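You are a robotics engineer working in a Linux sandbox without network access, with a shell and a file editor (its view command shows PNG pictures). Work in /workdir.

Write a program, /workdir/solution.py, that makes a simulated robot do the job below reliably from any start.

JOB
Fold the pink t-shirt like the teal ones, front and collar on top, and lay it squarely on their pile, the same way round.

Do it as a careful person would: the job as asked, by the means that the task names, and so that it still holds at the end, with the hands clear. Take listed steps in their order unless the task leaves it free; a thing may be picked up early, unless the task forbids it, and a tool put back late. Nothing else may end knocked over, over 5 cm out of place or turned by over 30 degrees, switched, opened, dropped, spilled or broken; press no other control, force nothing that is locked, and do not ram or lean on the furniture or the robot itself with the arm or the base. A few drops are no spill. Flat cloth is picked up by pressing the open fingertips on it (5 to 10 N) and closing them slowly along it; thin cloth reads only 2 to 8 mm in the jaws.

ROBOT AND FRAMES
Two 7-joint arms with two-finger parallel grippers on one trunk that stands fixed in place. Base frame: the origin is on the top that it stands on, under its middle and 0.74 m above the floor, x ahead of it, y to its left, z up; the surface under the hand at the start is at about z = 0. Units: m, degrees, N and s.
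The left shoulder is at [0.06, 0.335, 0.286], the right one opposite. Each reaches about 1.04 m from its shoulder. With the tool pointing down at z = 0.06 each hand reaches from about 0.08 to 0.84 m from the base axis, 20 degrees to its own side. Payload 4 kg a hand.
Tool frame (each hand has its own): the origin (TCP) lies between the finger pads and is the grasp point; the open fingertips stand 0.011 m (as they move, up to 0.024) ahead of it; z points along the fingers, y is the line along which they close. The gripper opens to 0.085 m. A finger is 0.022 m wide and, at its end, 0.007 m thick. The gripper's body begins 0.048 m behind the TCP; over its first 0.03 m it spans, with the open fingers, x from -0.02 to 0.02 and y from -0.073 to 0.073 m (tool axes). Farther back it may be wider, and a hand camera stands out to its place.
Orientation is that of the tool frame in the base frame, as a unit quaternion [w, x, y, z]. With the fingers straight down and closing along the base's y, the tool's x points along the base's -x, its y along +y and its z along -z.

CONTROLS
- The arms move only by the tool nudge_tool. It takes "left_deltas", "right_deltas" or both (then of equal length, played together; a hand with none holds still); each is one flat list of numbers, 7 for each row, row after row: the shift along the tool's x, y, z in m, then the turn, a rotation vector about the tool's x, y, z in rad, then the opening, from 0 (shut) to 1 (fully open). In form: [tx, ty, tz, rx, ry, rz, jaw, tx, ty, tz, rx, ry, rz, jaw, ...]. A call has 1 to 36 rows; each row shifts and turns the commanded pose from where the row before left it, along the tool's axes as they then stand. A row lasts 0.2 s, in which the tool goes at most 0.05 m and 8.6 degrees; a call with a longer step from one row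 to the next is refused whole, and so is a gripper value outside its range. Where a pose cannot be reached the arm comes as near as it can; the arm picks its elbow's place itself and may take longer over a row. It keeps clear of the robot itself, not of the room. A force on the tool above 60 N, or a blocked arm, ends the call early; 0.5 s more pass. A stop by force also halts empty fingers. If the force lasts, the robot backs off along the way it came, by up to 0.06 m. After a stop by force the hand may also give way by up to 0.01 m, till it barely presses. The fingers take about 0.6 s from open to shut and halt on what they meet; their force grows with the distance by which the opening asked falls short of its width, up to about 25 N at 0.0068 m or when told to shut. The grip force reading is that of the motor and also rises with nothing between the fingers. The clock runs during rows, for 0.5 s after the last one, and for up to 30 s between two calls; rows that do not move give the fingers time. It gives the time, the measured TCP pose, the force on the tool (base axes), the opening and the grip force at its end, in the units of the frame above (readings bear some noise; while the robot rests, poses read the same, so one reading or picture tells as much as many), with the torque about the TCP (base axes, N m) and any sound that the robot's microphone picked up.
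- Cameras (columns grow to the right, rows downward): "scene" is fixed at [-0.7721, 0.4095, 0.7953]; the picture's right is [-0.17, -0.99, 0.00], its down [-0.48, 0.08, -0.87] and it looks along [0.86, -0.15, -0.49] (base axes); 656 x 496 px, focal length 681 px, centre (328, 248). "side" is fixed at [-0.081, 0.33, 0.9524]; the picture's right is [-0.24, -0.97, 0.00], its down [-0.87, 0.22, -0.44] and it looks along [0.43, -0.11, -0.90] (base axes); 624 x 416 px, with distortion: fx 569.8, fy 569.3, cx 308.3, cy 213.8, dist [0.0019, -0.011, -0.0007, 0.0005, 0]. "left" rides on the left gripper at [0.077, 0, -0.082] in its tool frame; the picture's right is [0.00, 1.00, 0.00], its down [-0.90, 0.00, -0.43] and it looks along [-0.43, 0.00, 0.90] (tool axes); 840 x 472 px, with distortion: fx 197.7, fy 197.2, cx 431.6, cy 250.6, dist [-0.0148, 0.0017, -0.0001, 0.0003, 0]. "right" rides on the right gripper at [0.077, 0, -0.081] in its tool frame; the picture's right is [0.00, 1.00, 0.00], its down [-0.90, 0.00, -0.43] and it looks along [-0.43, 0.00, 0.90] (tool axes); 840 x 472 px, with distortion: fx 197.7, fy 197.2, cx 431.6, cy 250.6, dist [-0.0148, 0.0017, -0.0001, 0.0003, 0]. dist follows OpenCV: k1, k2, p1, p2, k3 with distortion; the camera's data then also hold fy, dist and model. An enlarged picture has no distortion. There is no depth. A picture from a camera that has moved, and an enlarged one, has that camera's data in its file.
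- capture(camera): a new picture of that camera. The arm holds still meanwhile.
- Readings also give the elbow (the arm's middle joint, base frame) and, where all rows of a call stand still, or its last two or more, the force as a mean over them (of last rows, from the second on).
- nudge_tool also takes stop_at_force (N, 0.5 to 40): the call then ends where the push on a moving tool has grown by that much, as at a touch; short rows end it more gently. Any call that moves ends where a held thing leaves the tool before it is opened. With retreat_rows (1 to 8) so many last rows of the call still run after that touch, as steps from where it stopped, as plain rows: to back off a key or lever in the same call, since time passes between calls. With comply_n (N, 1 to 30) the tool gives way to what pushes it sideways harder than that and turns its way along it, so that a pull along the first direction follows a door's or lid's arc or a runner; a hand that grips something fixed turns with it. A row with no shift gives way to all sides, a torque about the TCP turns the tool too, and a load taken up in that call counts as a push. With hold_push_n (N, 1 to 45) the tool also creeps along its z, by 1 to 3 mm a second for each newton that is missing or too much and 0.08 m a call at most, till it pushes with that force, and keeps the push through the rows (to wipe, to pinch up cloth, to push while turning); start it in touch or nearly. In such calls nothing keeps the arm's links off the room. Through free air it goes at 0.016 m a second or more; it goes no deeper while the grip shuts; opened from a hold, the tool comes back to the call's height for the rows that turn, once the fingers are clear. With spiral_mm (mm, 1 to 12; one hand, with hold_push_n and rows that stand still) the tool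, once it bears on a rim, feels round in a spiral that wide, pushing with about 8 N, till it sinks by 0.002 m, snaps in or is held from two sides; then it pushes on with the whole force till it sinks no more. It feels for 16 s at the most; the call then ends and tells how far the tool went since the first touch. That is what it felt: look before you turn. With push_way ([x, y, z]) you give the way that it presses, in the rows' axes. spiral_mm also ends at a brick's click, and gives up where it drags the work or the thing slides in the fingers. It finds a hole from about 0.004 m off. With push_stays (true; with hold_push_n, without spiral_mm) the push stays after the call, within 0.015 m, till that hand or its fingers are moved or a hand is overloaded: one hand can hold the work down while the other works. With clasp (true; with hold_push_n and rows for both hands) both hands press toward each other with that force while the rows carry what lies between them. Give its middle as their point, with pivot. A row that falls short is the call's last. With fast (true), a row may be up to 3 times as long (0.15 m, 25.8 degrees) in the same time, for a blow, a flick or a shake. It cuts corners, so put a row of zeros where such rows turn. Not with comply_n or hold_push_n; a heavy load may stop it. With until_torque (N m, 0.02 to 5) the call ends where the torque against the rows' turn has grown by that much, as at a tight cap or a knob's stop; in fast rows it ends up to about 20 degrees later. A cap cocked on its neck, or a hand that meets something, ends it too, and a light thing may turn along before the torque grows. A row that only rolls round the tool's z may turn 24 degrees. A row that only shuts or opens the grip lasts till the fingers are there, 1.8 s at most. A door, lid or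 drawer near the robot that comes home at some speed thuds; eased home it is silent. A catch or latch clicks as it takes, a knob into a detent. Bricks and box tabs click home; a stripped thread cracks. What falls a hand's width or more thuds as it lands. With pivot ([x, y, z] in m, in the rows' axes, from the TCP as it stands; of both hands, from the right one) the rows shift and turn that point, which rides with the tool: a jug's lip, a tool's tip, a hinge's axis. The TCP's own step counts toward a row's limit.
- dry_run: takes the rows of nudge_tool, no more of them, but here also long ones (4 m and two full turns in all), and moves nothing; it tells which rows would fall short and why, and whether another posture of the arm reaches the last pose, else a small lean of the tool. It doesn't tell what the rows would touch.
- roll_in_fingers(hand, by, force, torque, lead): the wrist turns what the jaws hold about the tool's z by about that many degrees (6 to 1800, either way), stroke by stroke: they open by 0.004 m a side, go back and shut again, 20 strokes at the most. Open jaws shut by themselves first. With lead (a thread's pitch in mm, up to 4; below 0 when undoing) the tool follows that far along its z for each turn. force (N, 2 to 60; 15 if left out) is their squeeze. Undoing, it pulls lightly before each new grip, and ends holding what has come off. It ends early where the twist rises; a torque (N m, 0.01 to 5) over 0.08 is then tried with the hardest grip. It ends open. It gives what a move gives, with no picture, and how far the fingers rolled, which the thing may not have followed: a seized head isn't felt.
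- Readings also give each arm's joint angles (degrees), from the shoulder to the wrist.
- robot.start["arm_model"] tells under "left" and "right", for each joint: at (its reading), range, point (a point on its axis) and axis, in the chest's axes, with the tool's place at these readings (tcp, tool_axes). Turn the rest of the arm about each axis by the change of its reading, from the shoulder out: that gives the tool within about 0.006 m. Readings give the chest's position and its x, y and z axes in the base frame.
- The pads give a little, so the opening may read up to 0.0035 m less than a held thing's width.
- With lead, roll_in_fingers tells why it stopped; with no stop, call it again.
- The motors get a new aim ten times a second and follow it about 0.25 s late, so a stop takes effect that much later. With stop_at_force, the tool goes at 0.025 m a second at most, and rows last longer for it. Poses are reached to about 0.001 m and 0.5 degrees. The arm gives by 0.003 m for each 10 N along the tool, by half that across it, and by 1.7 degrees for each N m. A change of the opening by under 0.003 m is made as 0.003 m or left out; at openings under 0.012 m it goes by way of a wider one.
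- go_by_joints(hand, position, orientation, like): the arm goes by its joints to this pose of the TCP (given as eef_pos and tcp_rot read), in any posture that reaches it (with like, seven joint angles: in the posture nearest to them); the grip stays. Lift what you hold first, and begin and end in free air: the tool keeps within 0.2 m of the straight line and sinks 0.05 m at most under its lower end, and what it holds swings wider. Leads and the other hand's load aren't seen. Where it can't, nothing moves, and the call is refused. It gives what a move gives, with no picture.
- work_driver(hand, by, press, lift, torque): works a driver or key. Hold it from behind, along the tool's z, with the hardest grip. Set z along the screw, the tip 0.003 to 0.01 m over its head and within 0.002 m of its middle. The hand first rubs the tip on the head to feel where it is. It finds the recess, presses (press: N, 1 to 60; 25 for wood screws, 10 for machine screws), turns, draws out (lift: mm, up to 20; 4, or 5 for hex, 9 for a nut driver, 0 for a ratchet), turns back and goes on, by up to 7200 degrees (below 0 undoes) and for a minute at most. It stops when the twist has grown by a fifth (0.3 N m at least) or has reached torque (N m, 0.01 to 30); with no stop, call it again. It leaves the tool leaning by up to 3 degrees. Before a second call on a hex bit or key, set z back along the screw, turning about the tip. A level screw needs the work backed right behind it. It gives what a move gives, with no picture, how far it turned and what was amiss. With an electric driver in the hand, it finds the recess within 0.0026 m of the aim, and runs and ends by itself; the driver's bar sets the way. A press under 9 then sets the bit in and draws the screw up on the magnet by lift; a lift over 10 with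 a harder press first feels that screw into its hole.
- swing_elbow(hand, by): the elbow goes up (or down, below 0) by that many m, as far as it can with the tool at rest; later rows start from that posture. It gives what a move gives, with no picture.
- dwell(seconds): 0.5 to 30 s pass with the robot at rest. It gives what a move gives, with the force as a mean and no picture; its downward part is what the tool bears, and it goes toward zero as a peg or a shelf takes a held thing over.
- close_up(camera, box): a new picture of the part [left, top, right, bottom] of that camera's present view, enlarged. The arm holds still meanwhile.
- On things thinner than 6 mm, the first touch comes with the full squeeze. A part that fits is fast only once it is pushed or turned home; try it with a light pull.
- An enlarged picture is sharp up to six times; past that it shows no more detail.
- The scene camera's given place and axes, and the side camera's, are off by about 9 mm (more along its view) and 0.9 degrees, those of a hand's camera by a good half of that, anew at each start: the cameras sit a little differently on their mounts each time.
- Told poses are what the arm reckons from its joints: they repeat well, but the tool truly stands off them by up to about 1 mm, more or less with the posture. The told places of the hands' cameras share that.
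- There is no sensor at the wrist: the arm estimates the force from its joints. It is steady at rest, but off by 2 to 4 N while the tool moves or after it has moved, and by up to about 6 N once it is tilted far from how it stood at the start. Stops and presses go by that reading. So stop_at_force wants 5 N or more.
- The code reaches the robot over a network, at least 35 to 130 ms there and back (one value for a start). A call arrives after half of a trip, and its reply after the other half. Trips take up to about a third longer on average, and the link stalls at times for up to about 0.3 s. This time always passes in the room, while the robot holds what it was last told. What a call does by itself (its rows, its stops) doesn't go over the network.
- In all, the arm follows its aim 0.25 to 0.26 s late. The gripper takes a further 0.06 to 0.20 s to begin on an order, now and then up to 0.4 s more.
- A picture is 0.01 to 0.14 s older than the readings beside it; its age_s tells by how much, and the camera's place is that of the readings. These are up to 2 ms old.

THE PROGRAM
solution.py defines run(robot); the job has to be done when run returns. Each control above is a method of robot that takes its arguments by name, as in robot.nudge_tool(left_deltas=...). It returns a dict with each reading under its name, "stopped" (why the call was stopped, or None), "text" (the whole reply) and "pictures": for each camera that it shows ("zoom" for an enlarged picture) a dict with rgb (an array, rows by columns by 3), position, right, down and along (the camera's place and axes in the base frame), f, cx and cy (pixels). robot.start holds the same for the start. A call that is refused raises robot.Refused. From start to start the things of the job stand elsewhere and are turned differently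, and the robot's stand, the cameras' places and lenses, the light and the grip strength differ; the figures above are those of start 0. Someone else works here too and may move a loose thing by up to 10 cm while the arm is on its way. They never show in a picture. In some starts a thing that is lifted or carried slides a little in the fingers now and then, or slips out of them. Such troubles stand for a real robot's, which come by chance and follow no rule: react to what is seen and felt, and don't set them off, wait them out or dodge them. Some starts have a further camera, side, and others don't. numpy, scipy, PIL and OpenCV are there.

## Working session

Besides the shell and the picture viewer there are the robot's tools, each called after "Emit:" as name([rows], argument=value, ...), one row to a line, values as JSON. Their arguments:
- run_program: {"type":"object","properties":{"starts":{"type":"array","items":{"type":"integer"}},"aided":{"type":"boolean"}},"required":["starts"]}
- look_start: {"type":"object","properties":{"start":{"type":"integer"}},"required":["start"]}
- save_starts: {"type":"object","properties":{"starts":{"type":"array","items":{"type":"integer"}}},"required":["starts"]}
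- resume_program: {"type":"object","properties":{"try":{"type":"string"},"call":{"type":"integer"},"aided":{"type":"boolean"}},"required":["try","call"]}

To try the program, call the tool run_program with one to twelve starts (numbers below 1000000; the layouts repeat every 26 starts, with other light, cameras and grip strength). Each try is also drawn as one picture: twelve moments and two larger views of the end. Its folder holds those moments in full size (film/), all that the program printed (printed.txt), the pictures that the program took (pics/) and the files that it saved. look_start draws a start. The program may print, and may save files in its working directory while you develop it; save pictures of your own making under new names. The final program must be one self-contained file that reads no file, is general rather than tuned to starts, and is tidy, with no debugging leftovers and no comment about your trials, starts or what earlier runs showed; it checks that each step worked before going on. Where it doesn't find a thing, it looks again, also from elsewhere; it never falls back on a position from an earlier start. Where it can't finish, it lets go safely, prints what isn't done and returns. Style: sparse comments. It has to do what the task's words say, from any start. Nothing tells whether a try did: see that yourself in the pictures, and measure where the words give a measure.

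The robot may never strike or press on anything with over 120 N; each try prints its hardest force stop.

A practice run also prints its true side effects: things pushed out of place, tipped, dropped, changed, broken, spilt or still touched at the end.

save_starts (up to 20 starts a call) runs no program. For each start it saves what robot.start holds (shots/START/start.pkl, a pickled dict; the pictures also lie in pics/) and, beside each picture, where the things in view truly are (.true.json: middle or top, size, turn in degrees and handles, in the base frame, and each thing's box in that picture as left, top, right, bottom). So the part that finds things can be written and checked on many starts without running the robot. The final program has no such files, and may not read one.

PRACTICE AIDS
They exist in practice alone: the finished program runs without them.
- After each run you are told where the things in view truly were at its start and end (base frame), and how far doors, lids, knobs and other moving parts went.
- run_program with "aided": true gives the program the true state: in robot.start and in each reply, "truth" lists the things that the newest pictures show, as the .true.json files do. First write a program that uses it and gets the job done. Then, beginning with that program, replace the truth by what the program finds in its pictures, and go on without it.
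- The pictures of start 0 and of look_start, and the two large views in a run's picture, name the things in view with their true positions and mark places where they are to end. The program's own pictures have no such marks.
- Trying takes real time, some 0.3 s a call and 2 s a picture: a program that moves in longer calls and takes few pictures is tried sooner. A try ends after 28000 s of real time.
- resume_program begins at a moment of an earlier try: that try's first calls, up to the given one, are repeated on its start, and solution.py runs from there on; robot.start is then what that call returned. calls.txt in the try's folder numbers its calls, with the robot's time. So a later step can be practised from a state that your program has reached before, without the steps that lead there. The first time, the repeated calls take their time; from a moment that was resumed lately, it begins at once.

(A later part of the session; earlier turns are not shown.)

View /workdir/tmp/m.jpg

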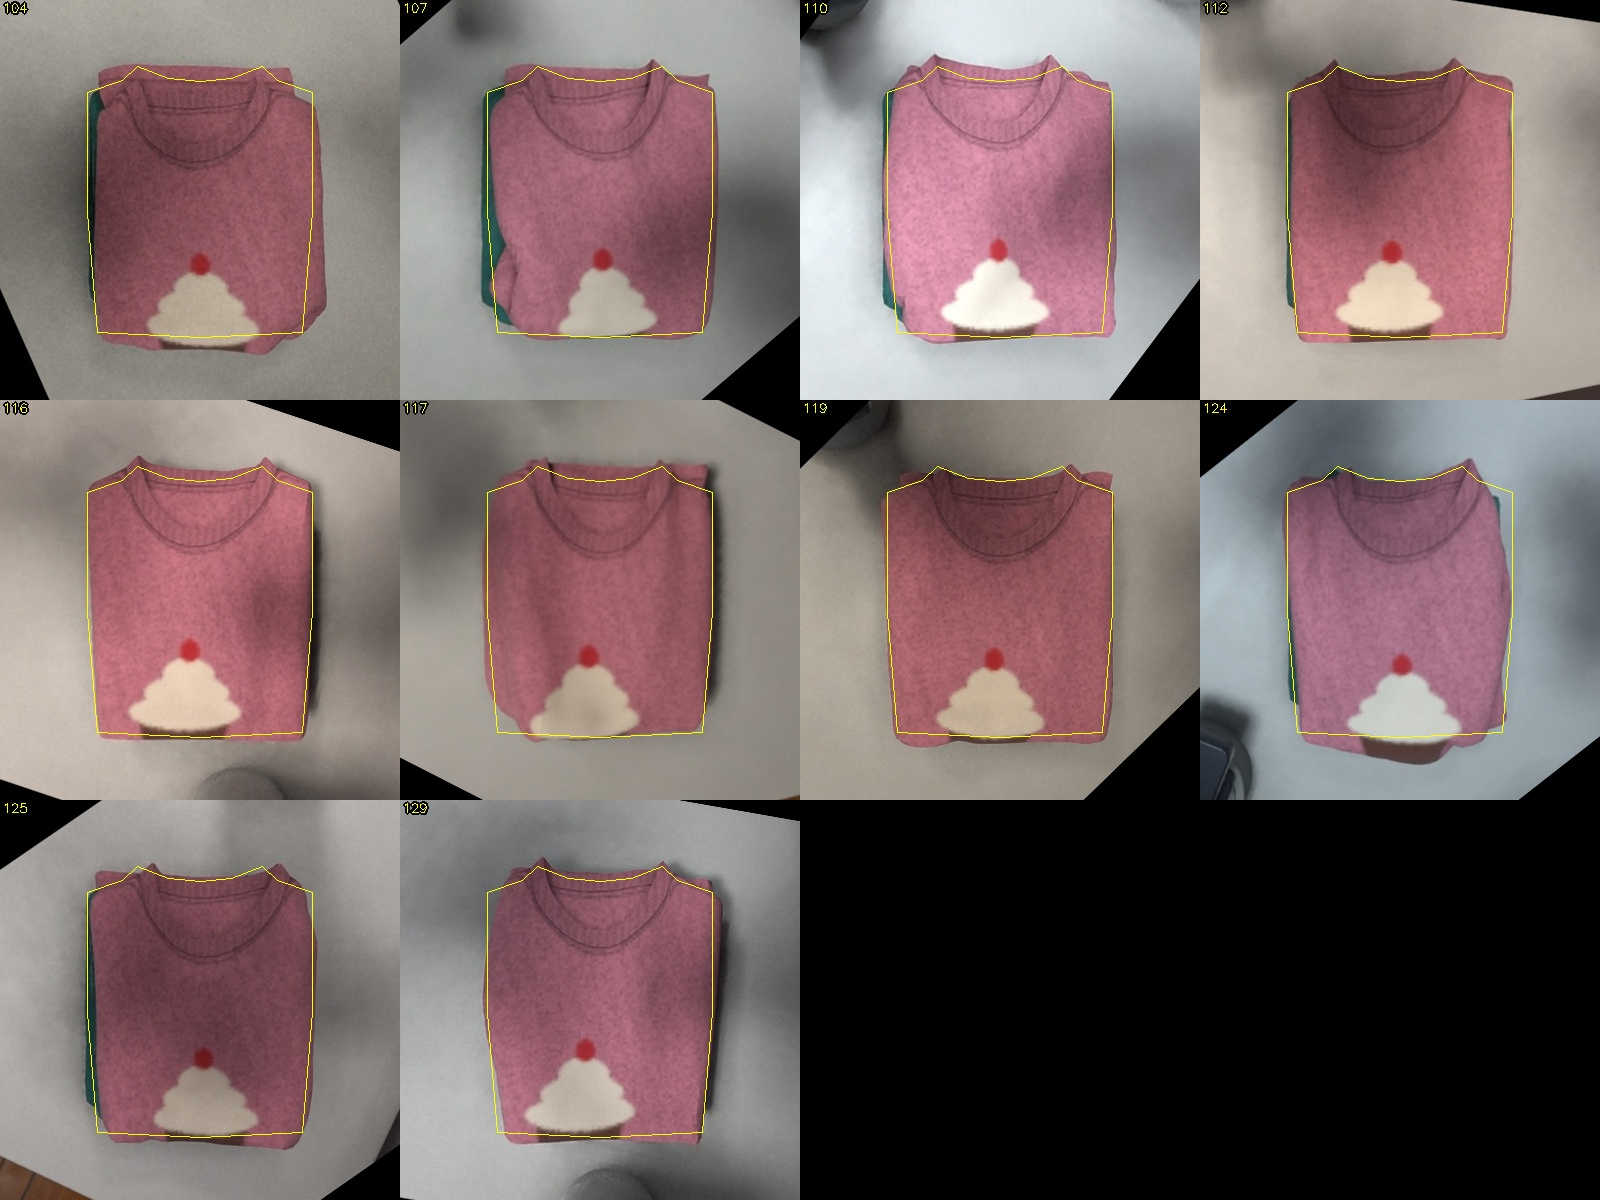

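```bash
cd /workdir; python3 tmp/c2.py 015 104 107 110 112 116 117 119 122 124 125 126 129 | cut -c1-260; for s in 104 112; do echo == $s; grep -v "^[a-z]" runs/015_start$s/log.txt | cut -c1-260; done
```

```text
104 k06_half True 0.089 0 True False {1: 0.217, -1: 0.22} {1: 0.189, -1: 0.185} [1, 1] 0.22 [-0.162  0.158] 0.025 {1: 0.202, -1: 0.217} 0.1
104 k09_half True 0.107 0 True True {1: 0.215, -1: 0.218} {1: 0.193, -1: 0.189} [1, 1] 0.218 [-0.163  0.157] 0.023 {1: 0.201, -1: 0.217} 0.1
107 k06_half True 0.098 0 True True {1: 0.209, -1: 0.215} {1: 0.197, -1: 0.186} [1, 1] 0.215 [-0.157  0.169] 0.062 {1: 0.242, -1: 0.2} 0.1
110 k06_half True 0.125 0 True True {1: 0.211, -1: 0.211} {1: 0.198, -1: 0.194} [1, 1] 0.216 [-0.169  0.163] 0.018 {1: 0.21, -1: 0.221} 0.1
112 k06_half True 0.113 22 False False 0.1
112 k07_half True 0.104 0 True True {1: 0.208, -1: 0.208} {1: 0.202, -1: 0.197} [1, 1] 0.219 [-0.162  0.164] 0.027 {1: 0.218, -1: 0.212} 0.1
116 k06_half True 0.113 0 True True {1: 0.205, -1: 0.205} {1: 0.196, -1: 0.196} [1, 1] 0.216 [-0.163  0.163] 0.001 {1: 0.224, -1: 0.213} 0.1
117 k06_half True 0.099 0 True True {1: 0.217, -1: 0.21} {1: 0.192, -1: 0.2} [1, 1] 0.217 [-0.172  0.158] -0.045 {1: 0.225, -1: 0.221} 0.1
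119 k06_half True 0.142 0 True True {1: 0.211, -1: 0.207} {1: 0.189, -1: 0.197} [1, 1] 0.213 [-0.171  0.162] -0.042 {1: 0.206, -1: 0.231} 0.1
122 k06_half True 0.114 0 True True {1: 0.218, -1: 0.223} {1: 0.19, -1: 0.186} [1, 1] 0.223 [-0.166  0.16 ] 0.022 {1: 0.238, -1: 0.229} 0.1
122 k18_half True 0.099 0 True True {1: 0.209, -1: 0.21} {1: 0.2, -1: 0.204} [1, 1] 0.222 [-0.165  0.157] -0.024 {1: 0.208, -1: 0.226} 0.1
124 k10_half True 0.116 0 True True {1: 0.211, -1: 0.209} {1: 0.192, -1: 0.194} [1, 1] 0.213 [-0.165  0.161] -0.009 {1: 0.195, -1: 0.239} 0.1
125 k06_half True 0.106 0 True True {1: 0.205, -1: 0.211} {1: 0.197, -1: 0.197} [1, 1] 0.217 [-0.166  0.163] 0.0 {1: 0.207, -1: 0.209} 0.1
126 k06_half True 0.103 112 True True {1: 0.211, -1: 0.214} {1: 0.195, -1: 0.194} [1, 1] 0.215 [-0.163  0.163] 0.005 {1: 0.224, -1: 0.205} 0.1
126 k08_half True 0.118 216 True False {1: 0.211, -1: 0.21} {1: 0.186, -1: 0.187} [1, 1] 0.211 [-0.167  0.161] -0.004 {1: 0.223, -1: 0.216} 0.1
126 k11_half True 0.119 0 True True {1: 0.212, -1: 0.221} {1: 0.195, -1: 0.19} [1, 1] 0.221 [-0.167  0.16 ] 0.029 {1: 0.232, -1: 0.206} 0.1
126 k13_half True 0.102 0 True True {1: 0.218, -1: 0.222} {1: 0.191, -1: 0.189} [1, 1] 0.222 [-0.168  0.161] 0.015 {1: 0.215, -1: 0.232} 0.1
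126 k21_half True 0.116 0 True True {1: 0.216, -1: 0.217} {1: 0.192, -1: 0.193} [1, 1] 0.217 [-0.168  0.158] -0.008 {1: 0.2, -1: 0.23} 0.1
126 k23_half True 0.111 0 True False {1: 0.218, -1: 0.22} {1: 0.188, -1: 0.187} [1, 1] 0.22 [-0.168  0.158] 0.003 {1: 0.201, -1: 0.23} 0.1
129 k06_half True 0.116 0 True True {1: 0.207, -1: 0.209} {1: 0.195, -1: 0.195} [1, 1] 0.215 [-0.167  0.164] 0.001 {1: 0.205, -1: 0.213} 0.1
104 k11_pile True 0.115 0 [-0.084, -0.124, 0.101, 0.109, 0.003, 0.002, 0.003, 0.003, 0.92, -0.01, 0.023, 0.018] []
107 k08_pile True 0.109 0 [-0.087, -0.112, 0.095, 0.111, 0.002, 0.003, 0.007, 0.003, 0.92, -0.007, 0.02, 0.044] []
110 k08_pile True 0.131 0 [-0.093, -0.112, 0.094, 0.116, 0.002, 0.004, 0.01, 0.003, 0.903, -0.007, 0.017, 0.032] []
112 k09_pile True 0.097 0 [-0.088, -0.115, 0.091, 0.11, 0.002, 0.003, 0.008, 0.002, 0.937, -0.007, 0.014, -0.002] []
116 k08_pile True 0.119 0 [-0.091, -0.114, 0.091, 0.114, 0.003, 0.004, 0.009, 0.001, 0.92, -0.001, 0.017, -0.021] []
117 k08_pile True 0.074 0 [-0.094, -0.109, 0.089, 0.112, 0.002, 0.002, 0.006, 0.003, 0.924, 0.004, 0.019, -0.037] []
119 k08_pile True 0.108 0 [-0.095, -0.115, 0.091, 0.107, 0.001, 0.004, 0.009, 0.002, 0.933, 0.003, 0.017, -0.032] []
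122 k08_pile True 0.11 0 [-0.092, -0.116, 0.1, 0.11, 0.006, 0.005, 0.008, 0.001, 0.907, 0.004, 0.034, -0.039] ['its collar is not in the middle of the collar end']
122 k20_pile True 0.109 5 [-0.091, -0.125, 0.099, 0.116, 0.006, 0.002, 0.012, 0.005, 0.88, -0.004, 0.016, -0.006] ['it is not the size of the others']
124 k12_pile True 0.076 3 [-0.094, -0.128, 0.09, 0.109, 0.005, 0.008, 0.012, 0.007, 0.857, 0.002, 0.023, -0.016] []
125 k08_pile True 0.127 0 [-0.086, -0.119, 0.094, 0.108, 0.004, 0.004, 0.009, 0.003, 0.907, 0.003, 0.018, -0.014] []
126 k15_pile True 0.103 6 [-0.092, -0.141, 0.091, 0.105, 0.01, 0.004, 0.007, 0.016, 0.836, 0.003, 0.029, -0.015] ['its edges are off those of the pile', 'it is not the size of the others', 'it is not square']
129 k08_pile True 0.148 0 [-0.09, -0.116, 0.097, 0.113, 0.006, 0.005, 0.01, 0.001, 0.879, -0.004, 0.016, -0.054] []
104 k02_pilelook [ 0.245 -0.141  0.452] 0.0019 2.99 | 104 k10_pilelook [ 0.248 -0.146  0.448] 0.002 2.76 | 
107 k02_pilelook [0.283 0.096 3.108] 0.0013 5.53 | 107 k07_pilelook [0.281 0.096 3.111] 0.0012 7.62 | 
110 k02_pilelook [0.234 0.095 2.917] 0.0013 6.39 | 110 k07_pilelook [0.239 0.095 2.91 ] 0.0013 5.25 | 
112 k02_pilelook [0.265 0.108 2.937] 0.0015 4.03 | 112 k08_pilelook [0.269 0.111 2.94 ] 0.0014 4.84 | 
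116 k02_pilelook [ 0.269 -0.308  6.264] 0.0024 2.2 | 116 k07_pilelook [ 0.265 -0.306  6.26 ] 0.0014 5.06 | 
117 k02_pilelook [0.302 0.325 2.917] 0.0021 2.89 | 117 k07_pilelook [0.302 0.327 2.904] 0.0014 5.52 | 
119 k02_pilelook [0.238 0.061 2.727] 0.0012 6.06 | 119 k07_pilelook [0.236 0.059 2.723] 0.0012 6.3 | 
122 k02_pilelook [ 0.251 -0.117  5.938] 0.0014 4.11 | 122 k07_pilelook [ 0.255 -0.117  5.94 ] 0.0013 4.86 | 122 k19_pilelook [ 0.258 -0.117  5.946] 0.0013 5.52 | 
124 k02_pilelook [ 0.217 -0.098  0.361] 0.002 2.69 | 124 k11_pilelook [ 0.218 -0.103  0.379] 0.0011 8.24 | 
125 k02_pilelook [0.317 0.367 3.588] 0.0012 7.86 | 125 k07_pilelook [0.32  0.365 3.587] 0.0012 7.67 | 
126 k02_pilelook [0.265 0.066 3.721] 0.0025 2.2 | 126 k07_pilelook [0.262 0.066 3.709] 0.0015 4.14 | 126 k12_pilelook [0.261 0.065 3.708] 0.0015 4.56 | 126 k14_pilelook [0.262 0.065 3.703] 0.0012 6.42 | 126 k22_pilelook [0.261 0.065 3.703] 0.0015 4.15 | 
129 k02_pilelook [ 0.264 -0.369  6.11 ] 0.0016 4.08 | 129 k07_pilelook [ 0.264 -0.366  6.115] 0.0015 4.56 | 
== 104
[20|41] pile [0.245, -0.141, 0.451] 0.002 3.05 | o [85.3, 85.3] tip [[0.267, -0.012, 0.319], [0.266, -0.267, 0.318]] F [[2, 0, 2], [0, 0, -2]] q3 [-1.6, 4.6] None
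[29|58] flaws ['it is not on the pile'] 0.0 | o [85.3, 85.3] tip [[0.195, 0.29, 0.238], [0.195, 0.038, 0.238]] F [[-1, 2, -1], [2, 0, -2]] q3 [-0.4, -2.1] None
[29|58] half False False None None None None None | o [85.3, 85.3] tip [[0.195, 0.29, 0.238], [0.195, 0.038, 0.238]] F [[-1, 2, -1], [2, 0, -2]] q3 [-0.4, -2.1] None
[29|59] state 0.264 0.204 0.0 [0.298, 0.193, 3.445, 0.015, -0.024, 0.004] 0 | o [85.3, 85.3] tip [[0.195, 0.29, 0.238], [0.195, 0.038, 0.238]] F [[-1, 2, -1], [2, 0, -2]] q3 [-0.4, -2.1] None
[29|61] option ends 1.485 | o [85.3, 85.3] tip [[0.195, 0.29, 0.238], [0.195, 0.038, 0.238]] F [[-1, 2, -1], [2, 0, -2]] q3 [-0.4, -2.1] None
[29|61] ends plan 22.05 1.485 [0.12, 0.24, 2.88] [[0.156, 0.069], [0.122, 0.247]] 0.33 | o [85.3, 85.3] tip [[0.195, 0.29, 0.238], [0.195, 0.038, 0.238]] F [[-1, 2, -1], [2, 0, -2]] q3 [-0.4, -2.1] None
[54|355] pinched | o [3.6, 3.6] tip [[0.118, 0.252, 0.008], [0.158, 0.073, 0.006]] F [[3, 1, 8], [2, 1, 6]] q3 [-1.4, 2.5] None
[58|439] up True | o [3.6, 3.6] tip [[0.581, 0.22, 0.417], [0.53, 0.027, 0.414]] F [[-2, 0, 1], [2, 0, -1]] q3 [0.5, 2.2] None
[62|475] stretched 0.34 | o [3.6, 3.6] tip [[0.6, 0.287, 0.416], [0.512, -0.041, 0.413]] F [[1, -2, 0], [-1, 2, -2]] q3 [1.3, 3.0] None
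[68|527] laid True | o [3.6, 3.6] tip [[0.165, 0.406, 0.011], [0.076, 0.076, 0.012]] F [[2, 0, 3], [-1, 0, 0]] q3 [4.1, -13.3] None
[76|586] flaws ['it is not on the pile'] 0.0 | o [85.3, 85.3] tip [[0.286, 0.241, 0.457], [0.201, 0.076, 0.458]] F [[2, 0, 0], [1, 0, -2]] q3 [0.5, -1.5] None
[76|586] half False False None None None None None | o [85.3, 85.3] tip [[0.286, 0.241, 0.457], [0.201, 0.076, 0.458]] F [[2, 0, 0], [1, 0, -2]] q3 [0.5, -1.5] None
[76|586] state 0.946 0.605 0.0 [0.203, 0.242, 3.064, -0.028, -0.027, -0.015] 0 | o [85.3, 85.3] tip [[0.286, 0.241, 0.457], [0.201, 0.076, 0.458]] F [[2, 0, 0], [1, 0, -2]] q3 [0.5, -1.5] None
[76|588] option hem 0.0 | o [85.3, 85.3] tip [[0.286, 0.241, 0.457], [0.201, 0.076, 0.458]] F [[2, 0, 0], [1, 0, -2]] q3 [0.5, -1.5] None
[76|588] hem plan 15.029 0.0 [0.16, 0.32, 2.618] [[0.4, 0.37], [0.37, 0.092]] 0.288 | o [85.3, 85.3] tip [[0.286, 0.241, 0.457], [0.201, 0.076, 0.458]] F [[2, 0, 0], [1, 0, -2]] q3 [0.5, -1.5] None
[92|676] pinched | o [3.6, 3.2] tip [[0.4, 0.37, 0.004], [0.371, 0.094, 0.005]] F [[-1, 0, 7], [0, 1, 6]] q3 [6.2, -1.9] None
[96|730] up True | o [3.6, 2.9] tip [[0.618, 0.217, 0.418], [0.479, -0.028, 0.413]] F [[1, 0, 0], [1, 2, -2]] q3 [4.8, 3.8] None
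[96|742] stretched 0.298 | o [3.6, 2.9] tip [[0.622, 0.224, 0.418], [0.474, -0.035, 0.414]] F [[1, -3, 0], [1, 4, -2]] q3 [4.9, 3.7] None
[102|813] laid True | o [3.6, 2.9] tip [[0.236, 0.448, 0.01], [0.086, 0.192, 0.013]] F [[1, 0, 1], [2, 2, -1]] q3 [11.1, -11.4] None
[107|855] flaws ['it is not on the pile'] 0.0 | o [85.0, 85.3] tip [[0.343, 0.357, 0.457], [0.264, 0.098, 0.458]] F [[1, 0, 0], [0, 0, -2]] q3 [-0.8, -6.7] None
[107|855] half False False None None None None None | o [85.0, 85.3] tip [[0.343, 0.357, 0.457], [0.264, 0.098, 0.458]] F [[1, 0, 0], [0, 0, -2]] q3 [-0.8, -6.7] None
[107|855] state 1.364 0.956 0.0 [0.312, 0.219, 5.761, 0.023, -0.017, -0.064] 474 | o [85.0, 85.3] tip [[0.343, 0.357, 0.457], [0.264, 0.098, 0.458]] F [[1, 0, 0], [0, 0, -2]] q3 [-0.8, -6.7] None
[107|858] option half 0.0 | o [85.0, 85.3] tip [[0.343, 0.357, 0.457], [0.264, 0.098, 0.458]] F [[1, 0, 0], [0, 0, -2]] q3 [-0.8, -6.7] None
[107|858] half plan 8.028 0.0 [0.2, 0.26, 2.88] [[0.24, 0.099], [0.378, 0.345]] 0.292 | o [85.0, 85.3] tip [[0.343, 0.357, 0.457], [0.264, 0.098, 0.458]] F [[1, 0, 0], [0, 0, -2]] q3 [-0.8, -6.7] None
[120|938] pinched | o [2.9, 3.2] tip [[0.379, 0.345, 0.005], [0.24, 0.101, 0.005]] F [[0, 0, 7], [-1, 2, 7]] q3 [2.9, -4.2] None
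[123|971] up True | o [2.9, 3.2] tip [[0.576, 0.31, 0.235], [0.501, 0.029, 0.235]] F [[1, 0, 0], [-1, 1, -2]] q3 [10.1, -10.7] None
[124|979] stretched 0.3 | o [2.9, 3.2] tip [[0.577, 0.314, 0.236], [0.499, 0.025, 0.236]] F [[1, -1, 0], [-2, 3, -2]] q3 [10.1, -10.7] None
[128|1028] laid True | o [2.9, 3.2] tip [[0.239, 0.404, 0.011], [0.16, 0.113, 0.013]] F [[1, -2, 2], [2, 0, 0]] q3 [5.6, -6.0] None
[134|1058] flaws ['it is not on the pile'] 0.0 | o [85.3, 85.3] tip [[0.223, 0.278, 0.397], [0.303, 0.113, 0.397]] F [[2, 0, 1], [-1, 2, -1]] q3 [0.9, -2.6] None
[134|1058] half True False {1: np.float64(0.18938456227002548), -1: np.float64(0.1847746424005325)} {1: np.float64(0.21707739730942954), -1: np.float64(0.2205314886670567)} 0.026 0.221 (np.float64(-0.1625145906759879), np.float64(0.15770824418671547)) | o [85.
[134|1060] option ends 0.024 | o [85.3, 85.3] tip [[0.223, 0.278, 0.397], [0.303, 0.113, 0.397]] F [[2, 0, 1], [-1, 2, -1]] q3 [0.9, -2.6] None
[134|1060] ends plan 13.478 0.024 [0.14, 0.3, 2.618] [[0.215, 0.062], [0.325, 0.414]] 0.369 | o [85.3, 85.3] tip [[0.223, 0.278, 0.397], [0.303, 0.113, 0.397]] F [[2, 0, 1], [-1, 2, -1]] q3 [0.9, -2.6] None
[151|1266] pinched | o [6.1, 3.6] tip [[0.325, 0.413, 0.007], [0.215, 0.061, 0.006]] F [[0, -1, 7], [2, -1, 7]] q3 [-1.0, -4.9] None
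[155|1336] up True | o [4.7, 3.6] tip [[0.622, 0.237, 0.419], [0.437, -0.085, 0.416]] F [[0, 2, -1], [0, 2, -2]] q3 [-7.9, 2.8] None
[156|1350] stretched 0.379 | o [4.7, 3.6] tip [[0.623, 0.241, 0.419], [0.435, -0.088, 0.416]] F [[0, 0, 0], [0, 1, -1]] q3 [-7.8, 2.8] None
[161|1424] laid True | o [4.7, 3.6] tip [[0.237, 0.464, 0.012], [0.047, 0.137, 0.012]] F [[2, 0, 5], [1, 0, -2]] q3 [2.1, -6.2] None
[168|1458] flaws ['it is not on the pile'] 0.0 | o [85.0, 85.0] tip [[0.284, 0.357, 0.458], [0.206, 0.1, 0.458]] F [[3, 0, 1], [0, 0, -1]] q3 [-0.6, -7.5] None
[168|1458] half False False None None None None None | o [85.0, 85.0] tip [[0.284, 0.357, 0.458], [0.206, 0.1, 0.458]] F [[3, 0, 1], [0, 0, -1]] q3 [-0.6, -7.5] None
[168|1458] state 0.94 0.698 0.0 [0.199, 0.264, 2.57, -0.012, -0.011, -0.003] 0 | o [85.0, 85.0] tip [[0.284, 0.357, 0.458], [0.206, 0.1, 0.458]] F [[3, 0, 1], [0, 0, -1]] q3 [-0.6, -7.5] None
[168|1460] option hem 0.0 | o [85.0, 85.0] tip [[0.284, 0.357, 0.458], [0.206, 0.1, 0.458]] F [[3, 0, 1], [0, 0, -1]] q3 [-0.6, -7.5] None
[168|1460] hem plan 15.127 0.0 [0.16, 0.32, 2.618] [[0.434, 0.281], [0.282, 0.047]] 0.288 | o [85.0, 85.0] tip [[0.284, 0.357, 0.458], [0.206, 0.1, 0.458]] F [[3, 0, 1], [0, 0, -1]] q3 [-0.6, -7.5] None
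[183|1563] pinched | o [3.6, 6.1] tip [[0.436, 0.28, 0.005], [0.282, 0.047, 0.006]] F [[3, 2, 7], [-1, 1, 7]] q3 [0.7, -2.2] None
[187|1603] up True | o [3.6, 3.2] tip [[0.62, 0.222, 0.416], [0.475, -0.031, 0.416]] F [[1, -1, -1], [0, 2, -3]] q3 [2.5, -1.0] None
[188|1610] stretched 0.298 | o [3.6, 3.2] tip [[0.622, 0.226, 0.415], [0.474, -0.034, 0.415]] F [[-1, -3, -1], [1, 3, -3]] q3 [2.5, -1.0] None
[193|1668] laid True | o [3.6, 3.2] tip [[0.237, 0.451, 0.012], [0.086, 0.191, 0.012]] F [[3, -2, 1], [3, 2, 0]] q3 [8.6, -13.5] None
[199|1697] flaws ['it is not on the pile'] 0.0 | o [85.3, 85.3] tip [[0.342, 0.357, 0.458], [0.265, 0.102, 0.458]] F [[0, -1, -1], [1, 0, -2]] q3 [-3.8, -7.9] None
[199|1697] half False False None None None None None | o [85.3, 85.3] tip [[0.342, 0.357, 0.458], [0.265, 0.102, 0.458]] F [[0, -1, -1], [1, 0, -2]] q3 [-3.8, -7.9] None
[199|1697] state 1.416 0.955 0.0 [0.309, 0.23, 5.711, 0.03, -0.028, -0.065] 463 | o [85.3, 85.3] tip [[0.342, 0.357, 0.458], [0.265, 0.102, 0.458]] F [[0, -1, -1], [1, 0, -2]] q3 [-3.8, -7.9] None
[199|1700] option half 0.0 | o [85.3, 85.3] tip [[0.342, 0.357, 0.458], [0.265, 0.102, 0.458]] F [[0, -1, -1], [1, 0, -2]] q3 [-3.8, -7.9] None
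[199|1700] half plan 8.054 0.0 [0.2, 0.26, 2.88] [[0.23, 0.117], [0.378, 0.355]] 0.292 | o [85.3, 85.3] tip [[0.342, 0.357, 0.458], [0.265, 0.102, 0.458]] F [[0, -1, -1], [1, 0, -2]] q3 [-3.8, -7.9] None
[215|1776] pinched | o [4.0, 3.2] tip [[0.378, 0.355, 0.005], [0.23, 0.12, 0.004]] F [[4, 0, 7], [-1, 1, 7]] q3 [2.5, -5.3] None
[219|1808] up True | o [3.6, 3.2] tip [[0.575, 0.311, 0.239], [0.501, 0.027, 0.234]] F [[0, -2, -1], [0, 2, -2]] q3 [9.5, -12.8] None
[219|1816] stretched 0.299 | o [3.6, 3.2] tip [[0.575, 0.314, 0.239], [0.499, 0.025, 0.235]] F [[1, -4, 0], [1, 2, -2]] q3 [9.6, -12.8] None
[224|1856] laid True | o [3.6, 3.2] tip [[0.239, 0.404, 0.011], [0.161, 0.115, 0.012]] F [[2, 0, 1], [1, 1, 0]] q3 [5.4, -7.1] None
[231|1875] flaws ['it is not on the pile'] 0.0 | o [85.3, 85.3] tip [[0.221, 0.278, 0.398], [0.304, 0.112, 0.458]] F [[3, 1, 1], [-1, 2, -2]] q3 [-0.3, -6.4] None
[231|1875] half True True {1: np.float64(0.19273026438343974), -1: np.float64(0.18930816290877125)} {1: np.float64(0.21513269277802302), -1: np.float64(0.21926499642889893)} 0.019 0.219 (np.float64(-0.1634130601295456), np.float64(0.15678743486614924)) | o [85
[238|1885] pile [0.248, -0.146, 0.449] 0.002 2.775 | o [85.3, 85.3] tip [[0.19, -0.012, 0.319], [0.265, -0.181, 0.319]] F [[1, -1, 0], [-1, 2, -1]] q3 [-5.5, 6.0] None
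[238|1886] option pile 4.743 | o [85.3, 85.3] tip [[0.19, -0.012, 0.319], [0.265, -0.181, 0.319]] F [[1, -1, 0], [-1, 2, -1]] q3 [-5.5, 6.0] None
[238|1886] pile plan 14.837 4.743 [0.21, -0.084, 2.019] [[0.399, 0.296], [0.224, 0.35]] 0.183 | o [85.3, 85.3] tip [[0.19, -0.012, 0.319], [0.265, -0.181, 0.319]] F [[1, -1, 0], [-1, 2, -1]] q3 [-5.5, 6.0] None
[244|1891] SHORT t: 244.5
[247|1894] STOP t: 246.6
[257|1963] pinched | o [1.1, 7.6] tip [[0.397, 0.298, 0.008], [0.22, 0.355, 0.009]] F [[0, -1, 7], [0, 1, 7]] q3 [-3.9, 3.6] None
[262|2003] up True | o [1.1, 4.0] tip [[0.3, -0.061, 0.383], [0.136, -0.14, 0.384]] F [[2, 0, 0], [2, 1, -2]] q3 [-16.2, -2.4] None
[263|2009] stretched 0.19 | o [1.1, 4.0] tip [[0.304, -0.059, 0.384], [0.133, -0.141, 0.384]] F [[1, -1, 0], [1, 0, -1]] q3 [-16.1, -2.8] None
[269|2062] laid True | o [1.1, 4.0] tip [[0.294, -0.041, 0.063], [0.125, -0.125, 0.062]] F [[1, -1, 2], [1, -2, -1]] q3 [-15.1, 10.6] None
[280|2096] flaws [] [-0.084, -0.124, 0.1, 0.109, 0.003, 0.002, 0.003, 0.003, 0.921, -0.011, 0.023, 0.021] | o [85.3, 85.3] tip [[0.193, -0.038, 0.319], [0.266, -0.203, 0.319]] F [[1, -1, 0], [0, 2, -1]] q3 [-2.4, 0.6] None
[280|2096] result None | o [85.3, 85.3] tip [[0.193, -0.038, 0.319], [0.266, -0.203, 0.319]] F [[1, -1, 0], [0, 2, -1]] q3 [-2.4, 0.6] None
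== 112
[21|42] pile [0.265, 0.108, 2.939] 0.002 4.128 | o [85.1, 85.1] tip [[0.294, 0.143, 0.318], [0.212, -0.022, 0.239]] F [[2, 1, 1], [-1, -2, -1]] q3 [-3.6, -4.9] None
[30|60] flaws ['it is not on the pile'] 0.0 | o [85.1, 85.1] tip [[0.234, -0.074, 0.24], [0.234, -0.326, 0.239]] F [[1, 0, 2], [-2, -2, -2]] q3 [-4.0, 1.8] None
[30|60] half False False None None None None None | o [85.1, 85.1] tip [[0.234, -0.074, 0.24], [0.234, -0.326, 0.239]] F [[1, 0, 2], [-2, -2, -2]] q3 [-4.0, 1.8] None
[30|60] state 0.288 0.205 0.0 [0.114, -0.278, 0.812, 0.01, -0.023, 0.004] 0 | o [85.1, 85.1] tip [[0.234, -0.074, 0.24], [0.234, -0.326, 0.239]] F [[1, 0, 2], [-2, -2, -2]] q3 [-4.0, 1.8] None
[30|63] option ends 4.227 | o [85.1, 85.1] tip [[0.234, -0.074, 0.24], [0.234, -0.326, 0.239]] F [[1, 0, 2], [-2, -2, -2]] q3 [-4.0, 1.8] None
[30|63] ends plan 23.756 4.227 [0.3, -0.46, 4.712] [[0.176, -0.1], [0.297, -0.238]] 0.33 | o [85.1, 85.1] tip [[0.234, -0.074, 0.24], [0.234, -0.326, 0.239]] F [[1, 0, 2], [-2, -2, -2]] q3 [-4.0, 1.8] None
[46|282] pinched | o [4.1, 4.4] tip [[0.174, -0.1, 0.006], [0.295, -0.238, 0.006]] F [[0, 3, 8], [-2, -3, 8]] q3 [1.3, -8.6] None
[50|386] up True | o [4.1, 3.0] tip [[0.198, 0.031, 0.417], [0.402, 0.031, 0.418]] F [[1, 1, -1], [0, -2, -1]] q3 [8.7, -21.4] None
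[55|451] stretched 0.34 | o [4.1, 3.0] tip [[0.129, 0.031, 0.417], [0.469, 0.032, 0.418]] F [[0, 2, 1], [-1, -3, -2]] q3 [1.8, -19.7] None
[60|499] laid True | o [4.1, 3.0] tip [[0.132, -0.461, 0.013], [0.471, -0.459, 0.011]] F [[1, 2, 1], [0, -2, -1]] q3 [0.8, -7.7] None
[67|539] flaws ['it is not on the pile'] 0.0 | o [85.1, 85.1] tip [[0.242, -0.184, 0.458], [0.32, -0.441, 0.458]] F [[0, 0, 0], [0, -1, -1]] q3 [10.4, -6.9] None
[67|539] half False False None None None None None | o [85.1, 85.1] tip [[0.242, -0.184, 0.458], [0.32, -0.441, 0.458]] F [[0, 0, 0], [0, -1, -1]] q3 [10.4, -6.9] None
[67|539] state 0.948 0.647 0.0 [0.322, -0.368, 4.633, -0.042, -0.021, -0.012] 279 | o [85.1, 85.1] tip [[0.242, -0.184, 0.458], [0.32, -0.441, 0.458]] F [[0, 0, 0], [0, -1, -1]] q3 [10.4, -6.9] None
[67|541] option hem 0.164 | o [85.1, 85.1] tip [[0.242, -0.184, 0.458], [0.32, -0.441, 0.458]] F [[0, 0, 0], [0, -1, -1]] q3 [10.4, -6.9] None
[67|541] hem plan 37.905 0.164 [0.34, -0.42, 4.974] [[0.196, -0.167], [0.458, -0.195]] 0.288 | o [85.1, 85.1] tip [[0.242, -0.184, 0.458], [0.32, -0.441, 0.458]] F [[0, 0, 0], [0, -1, -1]] q3 [10.4, -6.9] None
[88|721] pinched | o [4.1, 8.5] tip [[0.197, -0.169, 0.005], [0.459, -0.195, 0.004]] F [[1, 2, 8], [0, -2, 7]] q3 [-0.2, -3.5] None
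[94|845] up True | o [3.7, 3.7] tip [[0.36, 0.05, 0.416], [0.087, -0.023, 0.417]] F [[-2, 0, -1], [0, -2, -2]] q3 [-17.9, -23.1] None
[94|860] stretched 0.295 | o [3.7, 3.7] tip [[0.367, 0.051, 0.416], [0.082, -0.024, 0.416]] F [[-3, 0, -2], [4, -1, -1]] q3 [-17.7, -23.5] None
[100|935] laid True | o [3.7, 3.7] tip [[0.48, -0.383, 0.012], [0.197, -0.458, 0.014]] F [[-3, 0, -2], [2, 0, 6]] q3 [-26.2, 21.0] None
[109|976] flaws ['it is not on the pile'] 0.0 | o [84.7, 84.7] tip [[0.387, -0.027, 0.458], [0.312, -0.28, 0.458]] F [[1, 1, 0], [0, -1, -2]] q3 [-2.5, 6.9] None
[109|976] half False False None None None None None | o [84.7, 84.7] tip [[0.387, -0.027, 0.458], [0.312, -0.28, 0.458]] F [[1, 1, 0], [0, -1, -2]] q3 [-2.5, 6.9] None
[109|976] state 1.077 0.971 0.0 [0.286, -0.24, 1.829, 0.001, 0.006, -0.017] 495 | o [84.7, 84.7] tip [[0.387, -0.027, 0.458], [0.312, -0.28, 0.458]] F [[1, 1, 0], [0, -1, -2]] q3 [-2.5, 6.9] None
[109|980] option half 0.458 | o [84.7, 84.7] tip [[0.387, -0.027, 0.458], [0.312, -0.28, 0.458]] F [[1, 1, 0], [0, -1, -2]] q3 [-2.5, 6.9] None
[109|980] half plan 12.265 0.458 [0.22, -0.3, 4.189] [[0.43, -0.21], [0.146, -0.286]] 0.292 | o [84.7, 84.7] tip [[0.387, -0.027, 0.458], [0.312, -0.28, 0.458]] F [[1, 1, 0], [0, -1, -2]] q3 [-2.5, 6.9] None
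[120|995] SHORT t: 120.0
[122|999] SHORT t: 122.3
 | o [35.2, 34.8] tip [[0.146, -0.285, 0.085], [0.377, -0.256, 0.375]] F [[1, 2, -1], [-1, -2, -2]] q3 [-0.5, 6.6] None
[123|1000] SHORT t: 123.1
 | o [35.2, 34.8] tip [[0.145, -0.286, 0.085], [0.377, -0.256, 0.374]] F [[0, 4, -1], [-1, -2, -2]] q3 [-0.5, 6.5] None
[123|1000] no hover | o [35.2, 34.8] tip [[0.145, -0.286, 0.085], [0.377, -0.256, 0.374]] F [[0, 4, -1], [-1, -2, -2]] q3 [-0.5, 6.5] None
[126|1003] SHORT t: 125.5
[127|1005] STOP t: 127.0
[128|1007] SHORT t: 127.8
[128|1010] flaws ['it is not on the pile'] 0.0 | o [85.1, 85.1] tip [[0.138, -0.224, 0.134], [0.38, -0.259, 0.386]] F [[1, 0, -3], [5, 0, -1]] q3 [27.9, 7.8] None
[128|1010] half False False None None None None None | o [85.1, 85.1] tip [[0.138, -0.224, 0.134], [0.38, -0.259, 0.386]] F [[1, 0, -3], [5, 0, -1]] q3 [27.9, 7.8] None
[128|1011] state 1.061 0.973 0.0 [0.286, -0.24, 1.823, -0.012, 0.01, -0.016] 509 | o [85.1, 85.1] tip [[0.138, -0.224, 0.134], [0.38, -0.259, 0.386]] F [[1, 0, -3], [5, 0, -1]] q3 [27.9, 7.8] None
[128|1014] option half 0.458 | o [85.1, 85.1] tip [[0.138, -0.224, 0.134], [0.38, -0.259, 0.386]] F [[1, 0, -3], [5, 0, -1]] q3 [27.9, 7.8] None
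[128|1014] half plan 12.42 0.458 [0.22, -0.3, 4.189] [[0.43, -0.213], [0.144, -0.285]] 0.292 | o [85.1, 85.1] tip [[0.138, -0.224, 0.134], [0.38, -0.259, 0.386]] F [[1, 0, -3], [5, 0, -1]] q3 [27.9, 7.8] None
[134|1020] STOP t: 134.1
[144|1060] pinched | o [2.2, 3.7] tip [[0.139, -0.288, 0.009], [0.43, -0.212, 0.005]] F [[0, 0, 7], [0, -1, 6]] q3 [-1.5, 9.4] None
[147|1135] up True | o [2.2, 3.7] tip [[0.247, 0.042, 0.237], [0.501, -0.105, 0.236]] F [[0, 1, -2], [1, -2, -1]] q3 [1.1, 20.5] None
[148|1156] stretched 0.3 | o [2.2, 3.7] tip [[0.244, 0.043, 0.237], [0.505, -0.107, 0.236]] F [[1, 3, -2], [-1, -2, -1]] q3 [0.9, 20.5] None
[152|1274] laid True | o [2.2, 3.7] tip [[0.092, -0.226, 0.014], [0.348, -0.374, 0.013]] F [[1, 3, 3], [1, 0, -1]] q3 [-21.8, 10.5] None
[163|1345] flaws ['it is not on the pile'] 0.0 | o [85.1, 84.7] tip [[0.361, -0.102, 0.398], [0.202, -0.269, 0.399]] F [[2, -2, 0], [-2, -1, -2]] q3 [-1.8, 0.5] None
[163|1345] half True True {1: np.float64(0.20185369482735754), -1: np.float64(0.19708788901715202)} {1: np.float64(0.20799648103306806), -1: np.float64(0.20850823252781875)} 0.026 0.219 (np.float64(-0.1619013887025787), np.float64(0.16423638055512108)) | o [85
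[169|1359] pile [0.269, 0.111, 2.94] 0.001 4.865 | o [85.1, 84.7] tip [[0.366, 0.148, 0.318], [0.206, -0.019, 0.319]] F [[2, 1, -1], [-1, -1, -3]] q3 [2.0, -3.5] None
[169|1359] option pile 3.394 | o [85.1, 84.7] tip [[0.366, 0.148, 0.318], [0.206, -0.019, 0.319]] F [[2, 1, -1], [-1, -1, -3]] q3 [2.0, -3.5] None
[169|1359] pile plan 9.719 3.394 [0.291, 0.181, 1.37] [[0.387, -0.183], [0.296, -0.342]] 0.184 | o [85.1, 84.7] tip [[0.366, 0.148, 0.318], [0.206, -0.019, 0.319]] F [[2, 1, -1], [-1, -1, -3]] q3 [2.0, -3.5] None
[183|1434] pinched | o [4.4, 5.6] tip [[0.387, -0.186, 0.007], [0.295, -0.343, 0.008]] F [[1, 0, 8], [-2, -1, 8]] q3 [-6.2, 7.3] None
[189|1558] up True | o [4.4, 4.8] tip [[0.196, 0.18, 0.381], [0.378, 0.141, 0.383]] F [[1, 1, -2], [-2, -2, -3]] q3 [13.0, -24.0] None
[189|1558] stretched 0.186 | o [4.4, 4.8] tip [[0.196, 0.18, 0.381], [0.378, 0.141, 0.383]] F [[1, 1, -2], [-2, -2, -3]] q3 [13.0, -24.0] None
[194|1667] laid True | o [4.4, 4.8] tip [[0.198, 0.2, 0.063], [0.382, 0.161, 0.062]] F [[1, -1, 1], [-2, -2, 0]] q3 [11.4, -18.0] None
[201|1693] STOP t: 200.7
[208|1705] flaws [] [-0.088, -0.115, 0.091, 0.112, 0.002, 0.003, 0.01, 0.002, 0.93, -0.007, 0.017, -0.001] | o [85.1, 85.1] tip [[0.295, 0.219, 0.319], [0.213, 0.052, 0.318]] F [[1, -1, -1], [-1, -2, -1]] q3 [0.6, -3.7] None
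[208|1705] result None | o [85.1, 85.1] tip [[0.295, 0.219, 0.319], [0.213, 0.052, 0.318]] F [[1, -1, -1], [-1, -2, -1]] q3 [0.6, -3.7] None
```

```bash
cd /workdir; for s in 104 112 122 124 126; do echo == $s; grep -A8 -E "STOP|SHORT" runs/015_start$s/log.txt | grep -v "^\[.*\(flaws\|half \|state\|option\)" | cut -c1-330; done | head -230; ls runs/015_start104 | head -50
```

```text
== 104
[244|1891] SHORT t: 244.5
left_eef_pos: [0.4063, 0.2945, 0.1046]
left_tcp_rot: [-0.027, 0.974, -0.147, -0.171]
left_contact_force: [1.0, 0.6, 0.9]
left_wrist_torque: [0.05, -0.14, -0.07]
left_opening: 0.0353
left_gripper_force: 0.1
left_joint angles: [16.0, 35.3, 11.3, 103.3, -2.9, 61.6, 13.3]
left_elbow: [0.2958, 0.268, 0.629]
--
[247|1894] STOP t: 246.6
left_eef_pos: [0.3709, 0.3102, 0.1996]
left_tcp_rot: [-0.006, 0.974, -0.13, -0.183]
left_contact_force: [0.5, -1.0, 1.5]
left_wrist_torque: [0.14, -0.15, -0.12]
left_opening: 0.0353
left_gripper_force: 0.0
left_joint angles: [1.1, 23.6, -5.3, 102.2, 3.4, 75.4, 7.3]
left_elbow: [0.228, 0.332 | o [35.3, 34.9] tip [[0.363, 0.312, 0.179], [0.301, 0.256, 0.196]] F [[0, -1, 2], [1, 2, 0]] q3 [-5.3, 4.8] stopped in row 5 (right hand): the force on the tool passed its limit at 60 N (the readings are from after the stop); the commanded pose is now the measured one
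== 112
[120|995] SHORT t: 120.0
left_eef_pos: [0.156, -0.283, 0.1042]
left_tcp_rot: [0.035, 0.958, 0.126, -0.256]
left_contact_force: [1.0, 2.4, -0.9]
left_wrist_torque: [-0.21, 0.14, 0.3]
left_opening: 0.0352
left_gripper_force: 0.1
left_joint angles: [73.7, 55.9, 15.6, 63.8, -44.5, 73.8, -61.4]
left_elbow: [0.1629, -0.0042, 0.5209]
--
[122|999] SHORT t: 122.3
left_eef_pos: [0.1565, -0.2823, 0.1041]
left_tcp_rot: [0.035, 0.958, 0.126, -0.256]
left_contact_force: [0.8, 1.9, -1.3]
left_wrist_torque: [-0.22, 0.25, 0.28]
left_opening: 0.0352
left_gripper_force: 0.0
left_joint angles: [66.4, 55.5, -0.5, 63.4, -31.6, 68.9, -68.1]
left_elbow: [0.2041, 0.0139, 0.524]
--
[123|1000] SHORT t: 123.1
left_eef_pos: [0.1558, -0.2833, 0.1041]
left_tcp_rot: [0.035, 0.958, 0.126, -0.256]
left_contact_force: [-0.2, 3.5, -0.8]
left_wrist_torque: [-0.41, 0.15, 0.39]
left_opening: 0.0352
left_gripper_force: 0.0
left_joint angles: [66.5, 55.6, -0.5, 63.2, -31.6, 69.0, -68.2]
left_elbow: [0.203, 0.0141, 0.5229]
--
[126|1003] SHORT t: 125.5
left_eef_pos: [0.1524, -0.2791, 0.1291]
left_tcp_rot: [0.04, 0.964, 0.092, -0.248]
left_contact_force: [-0.7, 0.6, -0.8]
left_wrist_torque: [0.05, 0.06, 0.13]
left_opening: 0.0851
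left_gripper_force: 0.1
left_joint angles: [79.9, 54.8, 28.4, 64.0, -52.0, 80.2, -55.4]
left_elbow: [0.126, -0.0091, 0.5259]
--
[127|1005] STOP t: 127.0
left_eef_pos: [0.1485, -0.2254, 0.1525]
left_tcp_rot: [-0.017, 0.973, -0.02, -0.23]
left_contact_force: [1.1, 2.1, -4.2]
left_wrist_torque: [0.03, 0.43, 0.31]
left_opening: 0.0851
left_gripper_force: 0.0
left_joint angles: [80.8, 51.9, 28.0, 64.0, -43.0, 87.8, -47.5]
left_elbow: [0.1189, 0. | o [85.1, 84.7] tip [[0.139, -0.224, 0.133], [0.38, -0.259, 0.384]] F [[1, 2, -4], [1, 0, -6]] q3 [28.0, 8.3] stopped in row 5 (left hand): the arm was blocked (forearm on the other arm); the commanded pose is now the measured one
[128|1007] SHORT t: 127.8
left_eef_pos: [0.1476, -0.2251, 0.1532]
left_tcp_rot: [-0.015, 0.972, -0.021, -0.232]
left_contact_force: [0.7, 0.4, -3.2]
left_wrist_torque: [0.13, 0.4, 0.18]
left_opening: 0.0851
left_gripper_force: 0.0
left_joint angles: [80.7, 51.8, 27.9, 64.2, -43.1, 87.7, -47.3]
left_elbow: [0.12, 0.0031, 0.5441]
--
[134|1020] STOP t: 134.1
left_eef_pos: [0.1484, -0.2247, 0.1536]
left_tcp_rot: [-0.016, 0.973, -0.025, -0.229]
left_contact_force: [-0.9, 1.6, -0.8]
left_wrist_torque: [-0.07, -0.05, 0.17]
left_opening: 0.0344
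left_gripper_force: 0.0
left_joint angles: [92.5, 59.7, 59.4, 64.9, -64.1, 101.3, -37.2]
left_elbow: [0.05 | o [34.4, 40.7] tip [[0.139, -0.224, 0.134], [0.379, -0.259, 0.386]] F [[-1, 2, -1], [-1, 0, -2]] q3 [59.4, 7.9] stopped in row 1 (left hand): the arm was blocked (arm near the other arm); the commanded pose is now the measured one
--
[201|1693] STOP t: 200.7
left_eef_pos: [0.1908, 0.2363, 0.2989]
left_tcp_rot: [-0.009, 0.956, -0.291, -0.046]
left_contact_force: [0.9, 0.9, -1.4]
left_wrist_torque: [0.0, 0.12, 0.03]
left_opening: 0.0851
left_gripper_force: 0.1
left_joint angles: [52.2, -16.6, 12.8, 121.5, 2.4, 79.9, -6.7]
left_elbow: [-0.0078, 0. | o [85.1, 85.1] tip [[0.189, 0.237, 0.277], [0.253, 0.056, 0.366]] F [[1, 1, -1], [1, -2, -2]] q3 [12.8, -20.4] stopped in row 8 (left hand): the arm was blocked (upper arm on something outside); the commanded pose is now the measured one
== 122
[197|1831] STOP t: 196.7
left_eef_pos: [0.5771, 0.1714, 0.4371]
left_tcp_rot: [0.138, -0.486, 0.86, -0.07]
left_contact_force: [-3.8, -3.1, -1.5]
left_wrist_torque: [-0.16, -0.18, 0.05]
left_opening: 0.002
left_gripper_force: 43.8
left_joint angles: [20.8, 19.8, 0.0, 61.1, 7.0, 82.7, 100.3]
left_elbow: [0.1951, 0.2 | o [2.0, 2.0] tip [[0.584, 0.172, 0.416], [0.472, -0.021, 0.416]] F [[-4, -3, -2], [1, 3, -2]] q3 [0.0, -8.2] stopped in row 6 (right hand): the force on the tool changed by as much as was asked; the commanded pose now lies on the row's line, as far along as the tool got
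--
[576|3760] STOP t: 575.5
left_eef_pos: [0.5826, 0.1729, 0.4351]
left_tcp_rot: [0.135, -0.482, 0.863, -0.069]
left_contact_force: [-5.6, -2.4, -2.2]
left_wrist_torque: [-0.32, -0.47, -0.01]
left_opening: 0.0048
left_gripper_force: 43.4
left_joint angles: [16.9, 21.0, -5.8, 59.7, 9.1, 83.4, 99.9]
left_elbow: [0.2051, | o [4.8, 3.2] tip [[0.589, 0.173, 0.414], [0.471, -0.027, 0.418]] F [[-6, -2, -2], [4, 4, -2]] q3 [-5.8, 3.4] stopped in row 4 (right hand): the force on the tool changed by as much as was asked; the commanded pose now lies on the row's line, as far along as the tool got
== 124
[58|514] STOP t: 58.5
left_eef_pos: [0.608, 0.3068, 0.4385]
left_tcp_rot: [0.051, 0.793, 0.59, 0.146]
left_contact_force: [0.1, -2.6, 0.7]
left_wrist_torque: [-0.09, 0.25, -0.17]
left_opening: 0.004
left_gripper_force: 34.8
left_joint angles: [24.9, 22.1, 32.3, 59.8, -7.5, 83.8, -69.9]
left_elbow: [0.2089, 0.268, | o [4.0, 3.6] tip [[0.614, 0.309, 0.418], [0.533, 0.015, 0.417]] F [[0, -3, 1], [0, 4, 0]] q3 [32.3, 6.5] stopped in row 14 (right hand): the force on the tool changed by as much as was asked; the commanded pose now lies on the row's line, as far along as the tool got
--
[156|1458] STOP t: 156.3
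left_eef_pos: [0.4704, -0.1092, 0.459]
left_tcp_rot: [0.164, 0.024, 0.978, -0.129]
left_contact_force: [-4.0, -0.2, -0.4]
left_wrist_torque: [-0.01, 0.16, 0.06]
left_opening: 0.0044
left_gripper_force: 31.7
left_joint angles: [49.5, 23.7, 1.5, 53.3, 3.0, 79.2, 134.6]
left_elbow: [0.174, 0.2 | o [4.4, 3.2] tip [[0.477, -0.115, 0.439], [0.206, -0.114, 0.441]] F [[-4, 0, 0], [5, 1, 1]] q3 [1.5, -11.5] stopped in row 4 (right hand): the force on the tool changed by as much as was asked; the commanded pose now lies on the row's line, as far along as the tool got
== 126
[383|2610] STOP t: 383.1
left_eef_pos: [0.5252, -0.0548, 0.4341]
left_tcp_rot: [0.11, 0.781, -0.6, 0.136]
left_contact_force: [0.7, -4.1, 0.1]
left_wrist_torque: [0.1, 0.05, 0.08]
left_opening: 0.0063
left_gripper_force: 14.0
left_joint angles: [34.5, 31.1, 5.0, 44.3, -16.9, 90.2, 42.4]
left_elbow: [0.2429, 0.2112, | o [6.3, 3.6] tip [[0.527, -0.062, 0.413], [0.584, -0.265, 0.418]] F [[1, -4, 0], [0, 5, 0]] q3 [5.0, 13.1] stopped in row 4 (left hand): the force on the tool changed by as much as was asked; the commanded pose now lies on the row's line, as far along as the tool got
--
[429|2936] STOP t: 428.6
left_eef_pos: [0.5116, -0.0084, 0.4374]
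left_tcp_rot: [0.107, 0.779, -0.602, 0.138]
left_contact_force: [0.9, -5.1, 1.8]
left_wrist_torque: [0.17, 0.05, -0.01]
left_opening: 0.0036
left_gripper_force: 38.7
left_joint angles: [27.3, 25.0, -2.9, 53.9, -13.1, 86.9, 44.7]
left_elbow: [0.22, 0.2 | o [3.6, 2.3] tip [[0.513, -0.016, 0.417], [0.592, -0.311, 0.419]] F [[1, -5, 2], [-1, 5, -1]] q3 [-2.9, 7.2] stopped in row 17 (left hand): the force on the tool changed by as much as was asked; the commanded pose now lies on the row's line, as far along as the tool got
calls.txt
film
film.png
k01_first.pkl
k02_pilelook.pkl
k03_start.pkl
k04_ends.pkl
k05_hem.pkl
k06_half.pkl
k07_ends.pkl
k08_hem.pkl
k09_half.pkl
k10_pilelook.pkl
k11_pile.pkl
log.txt
pics
printed.txt
solution.py
w05_halfhang_left.jpg
w05_halfhang_scene.jpg
w05_halfhang_side.jpg
w08_halfhang_left.jpg
w08_halfhang_scene.jpg
w08_halfhang_side.jpg
w10_pilehang_left.jpg
w10_pilehang_scene.jpg
w10_pilehang_side.jpg
```

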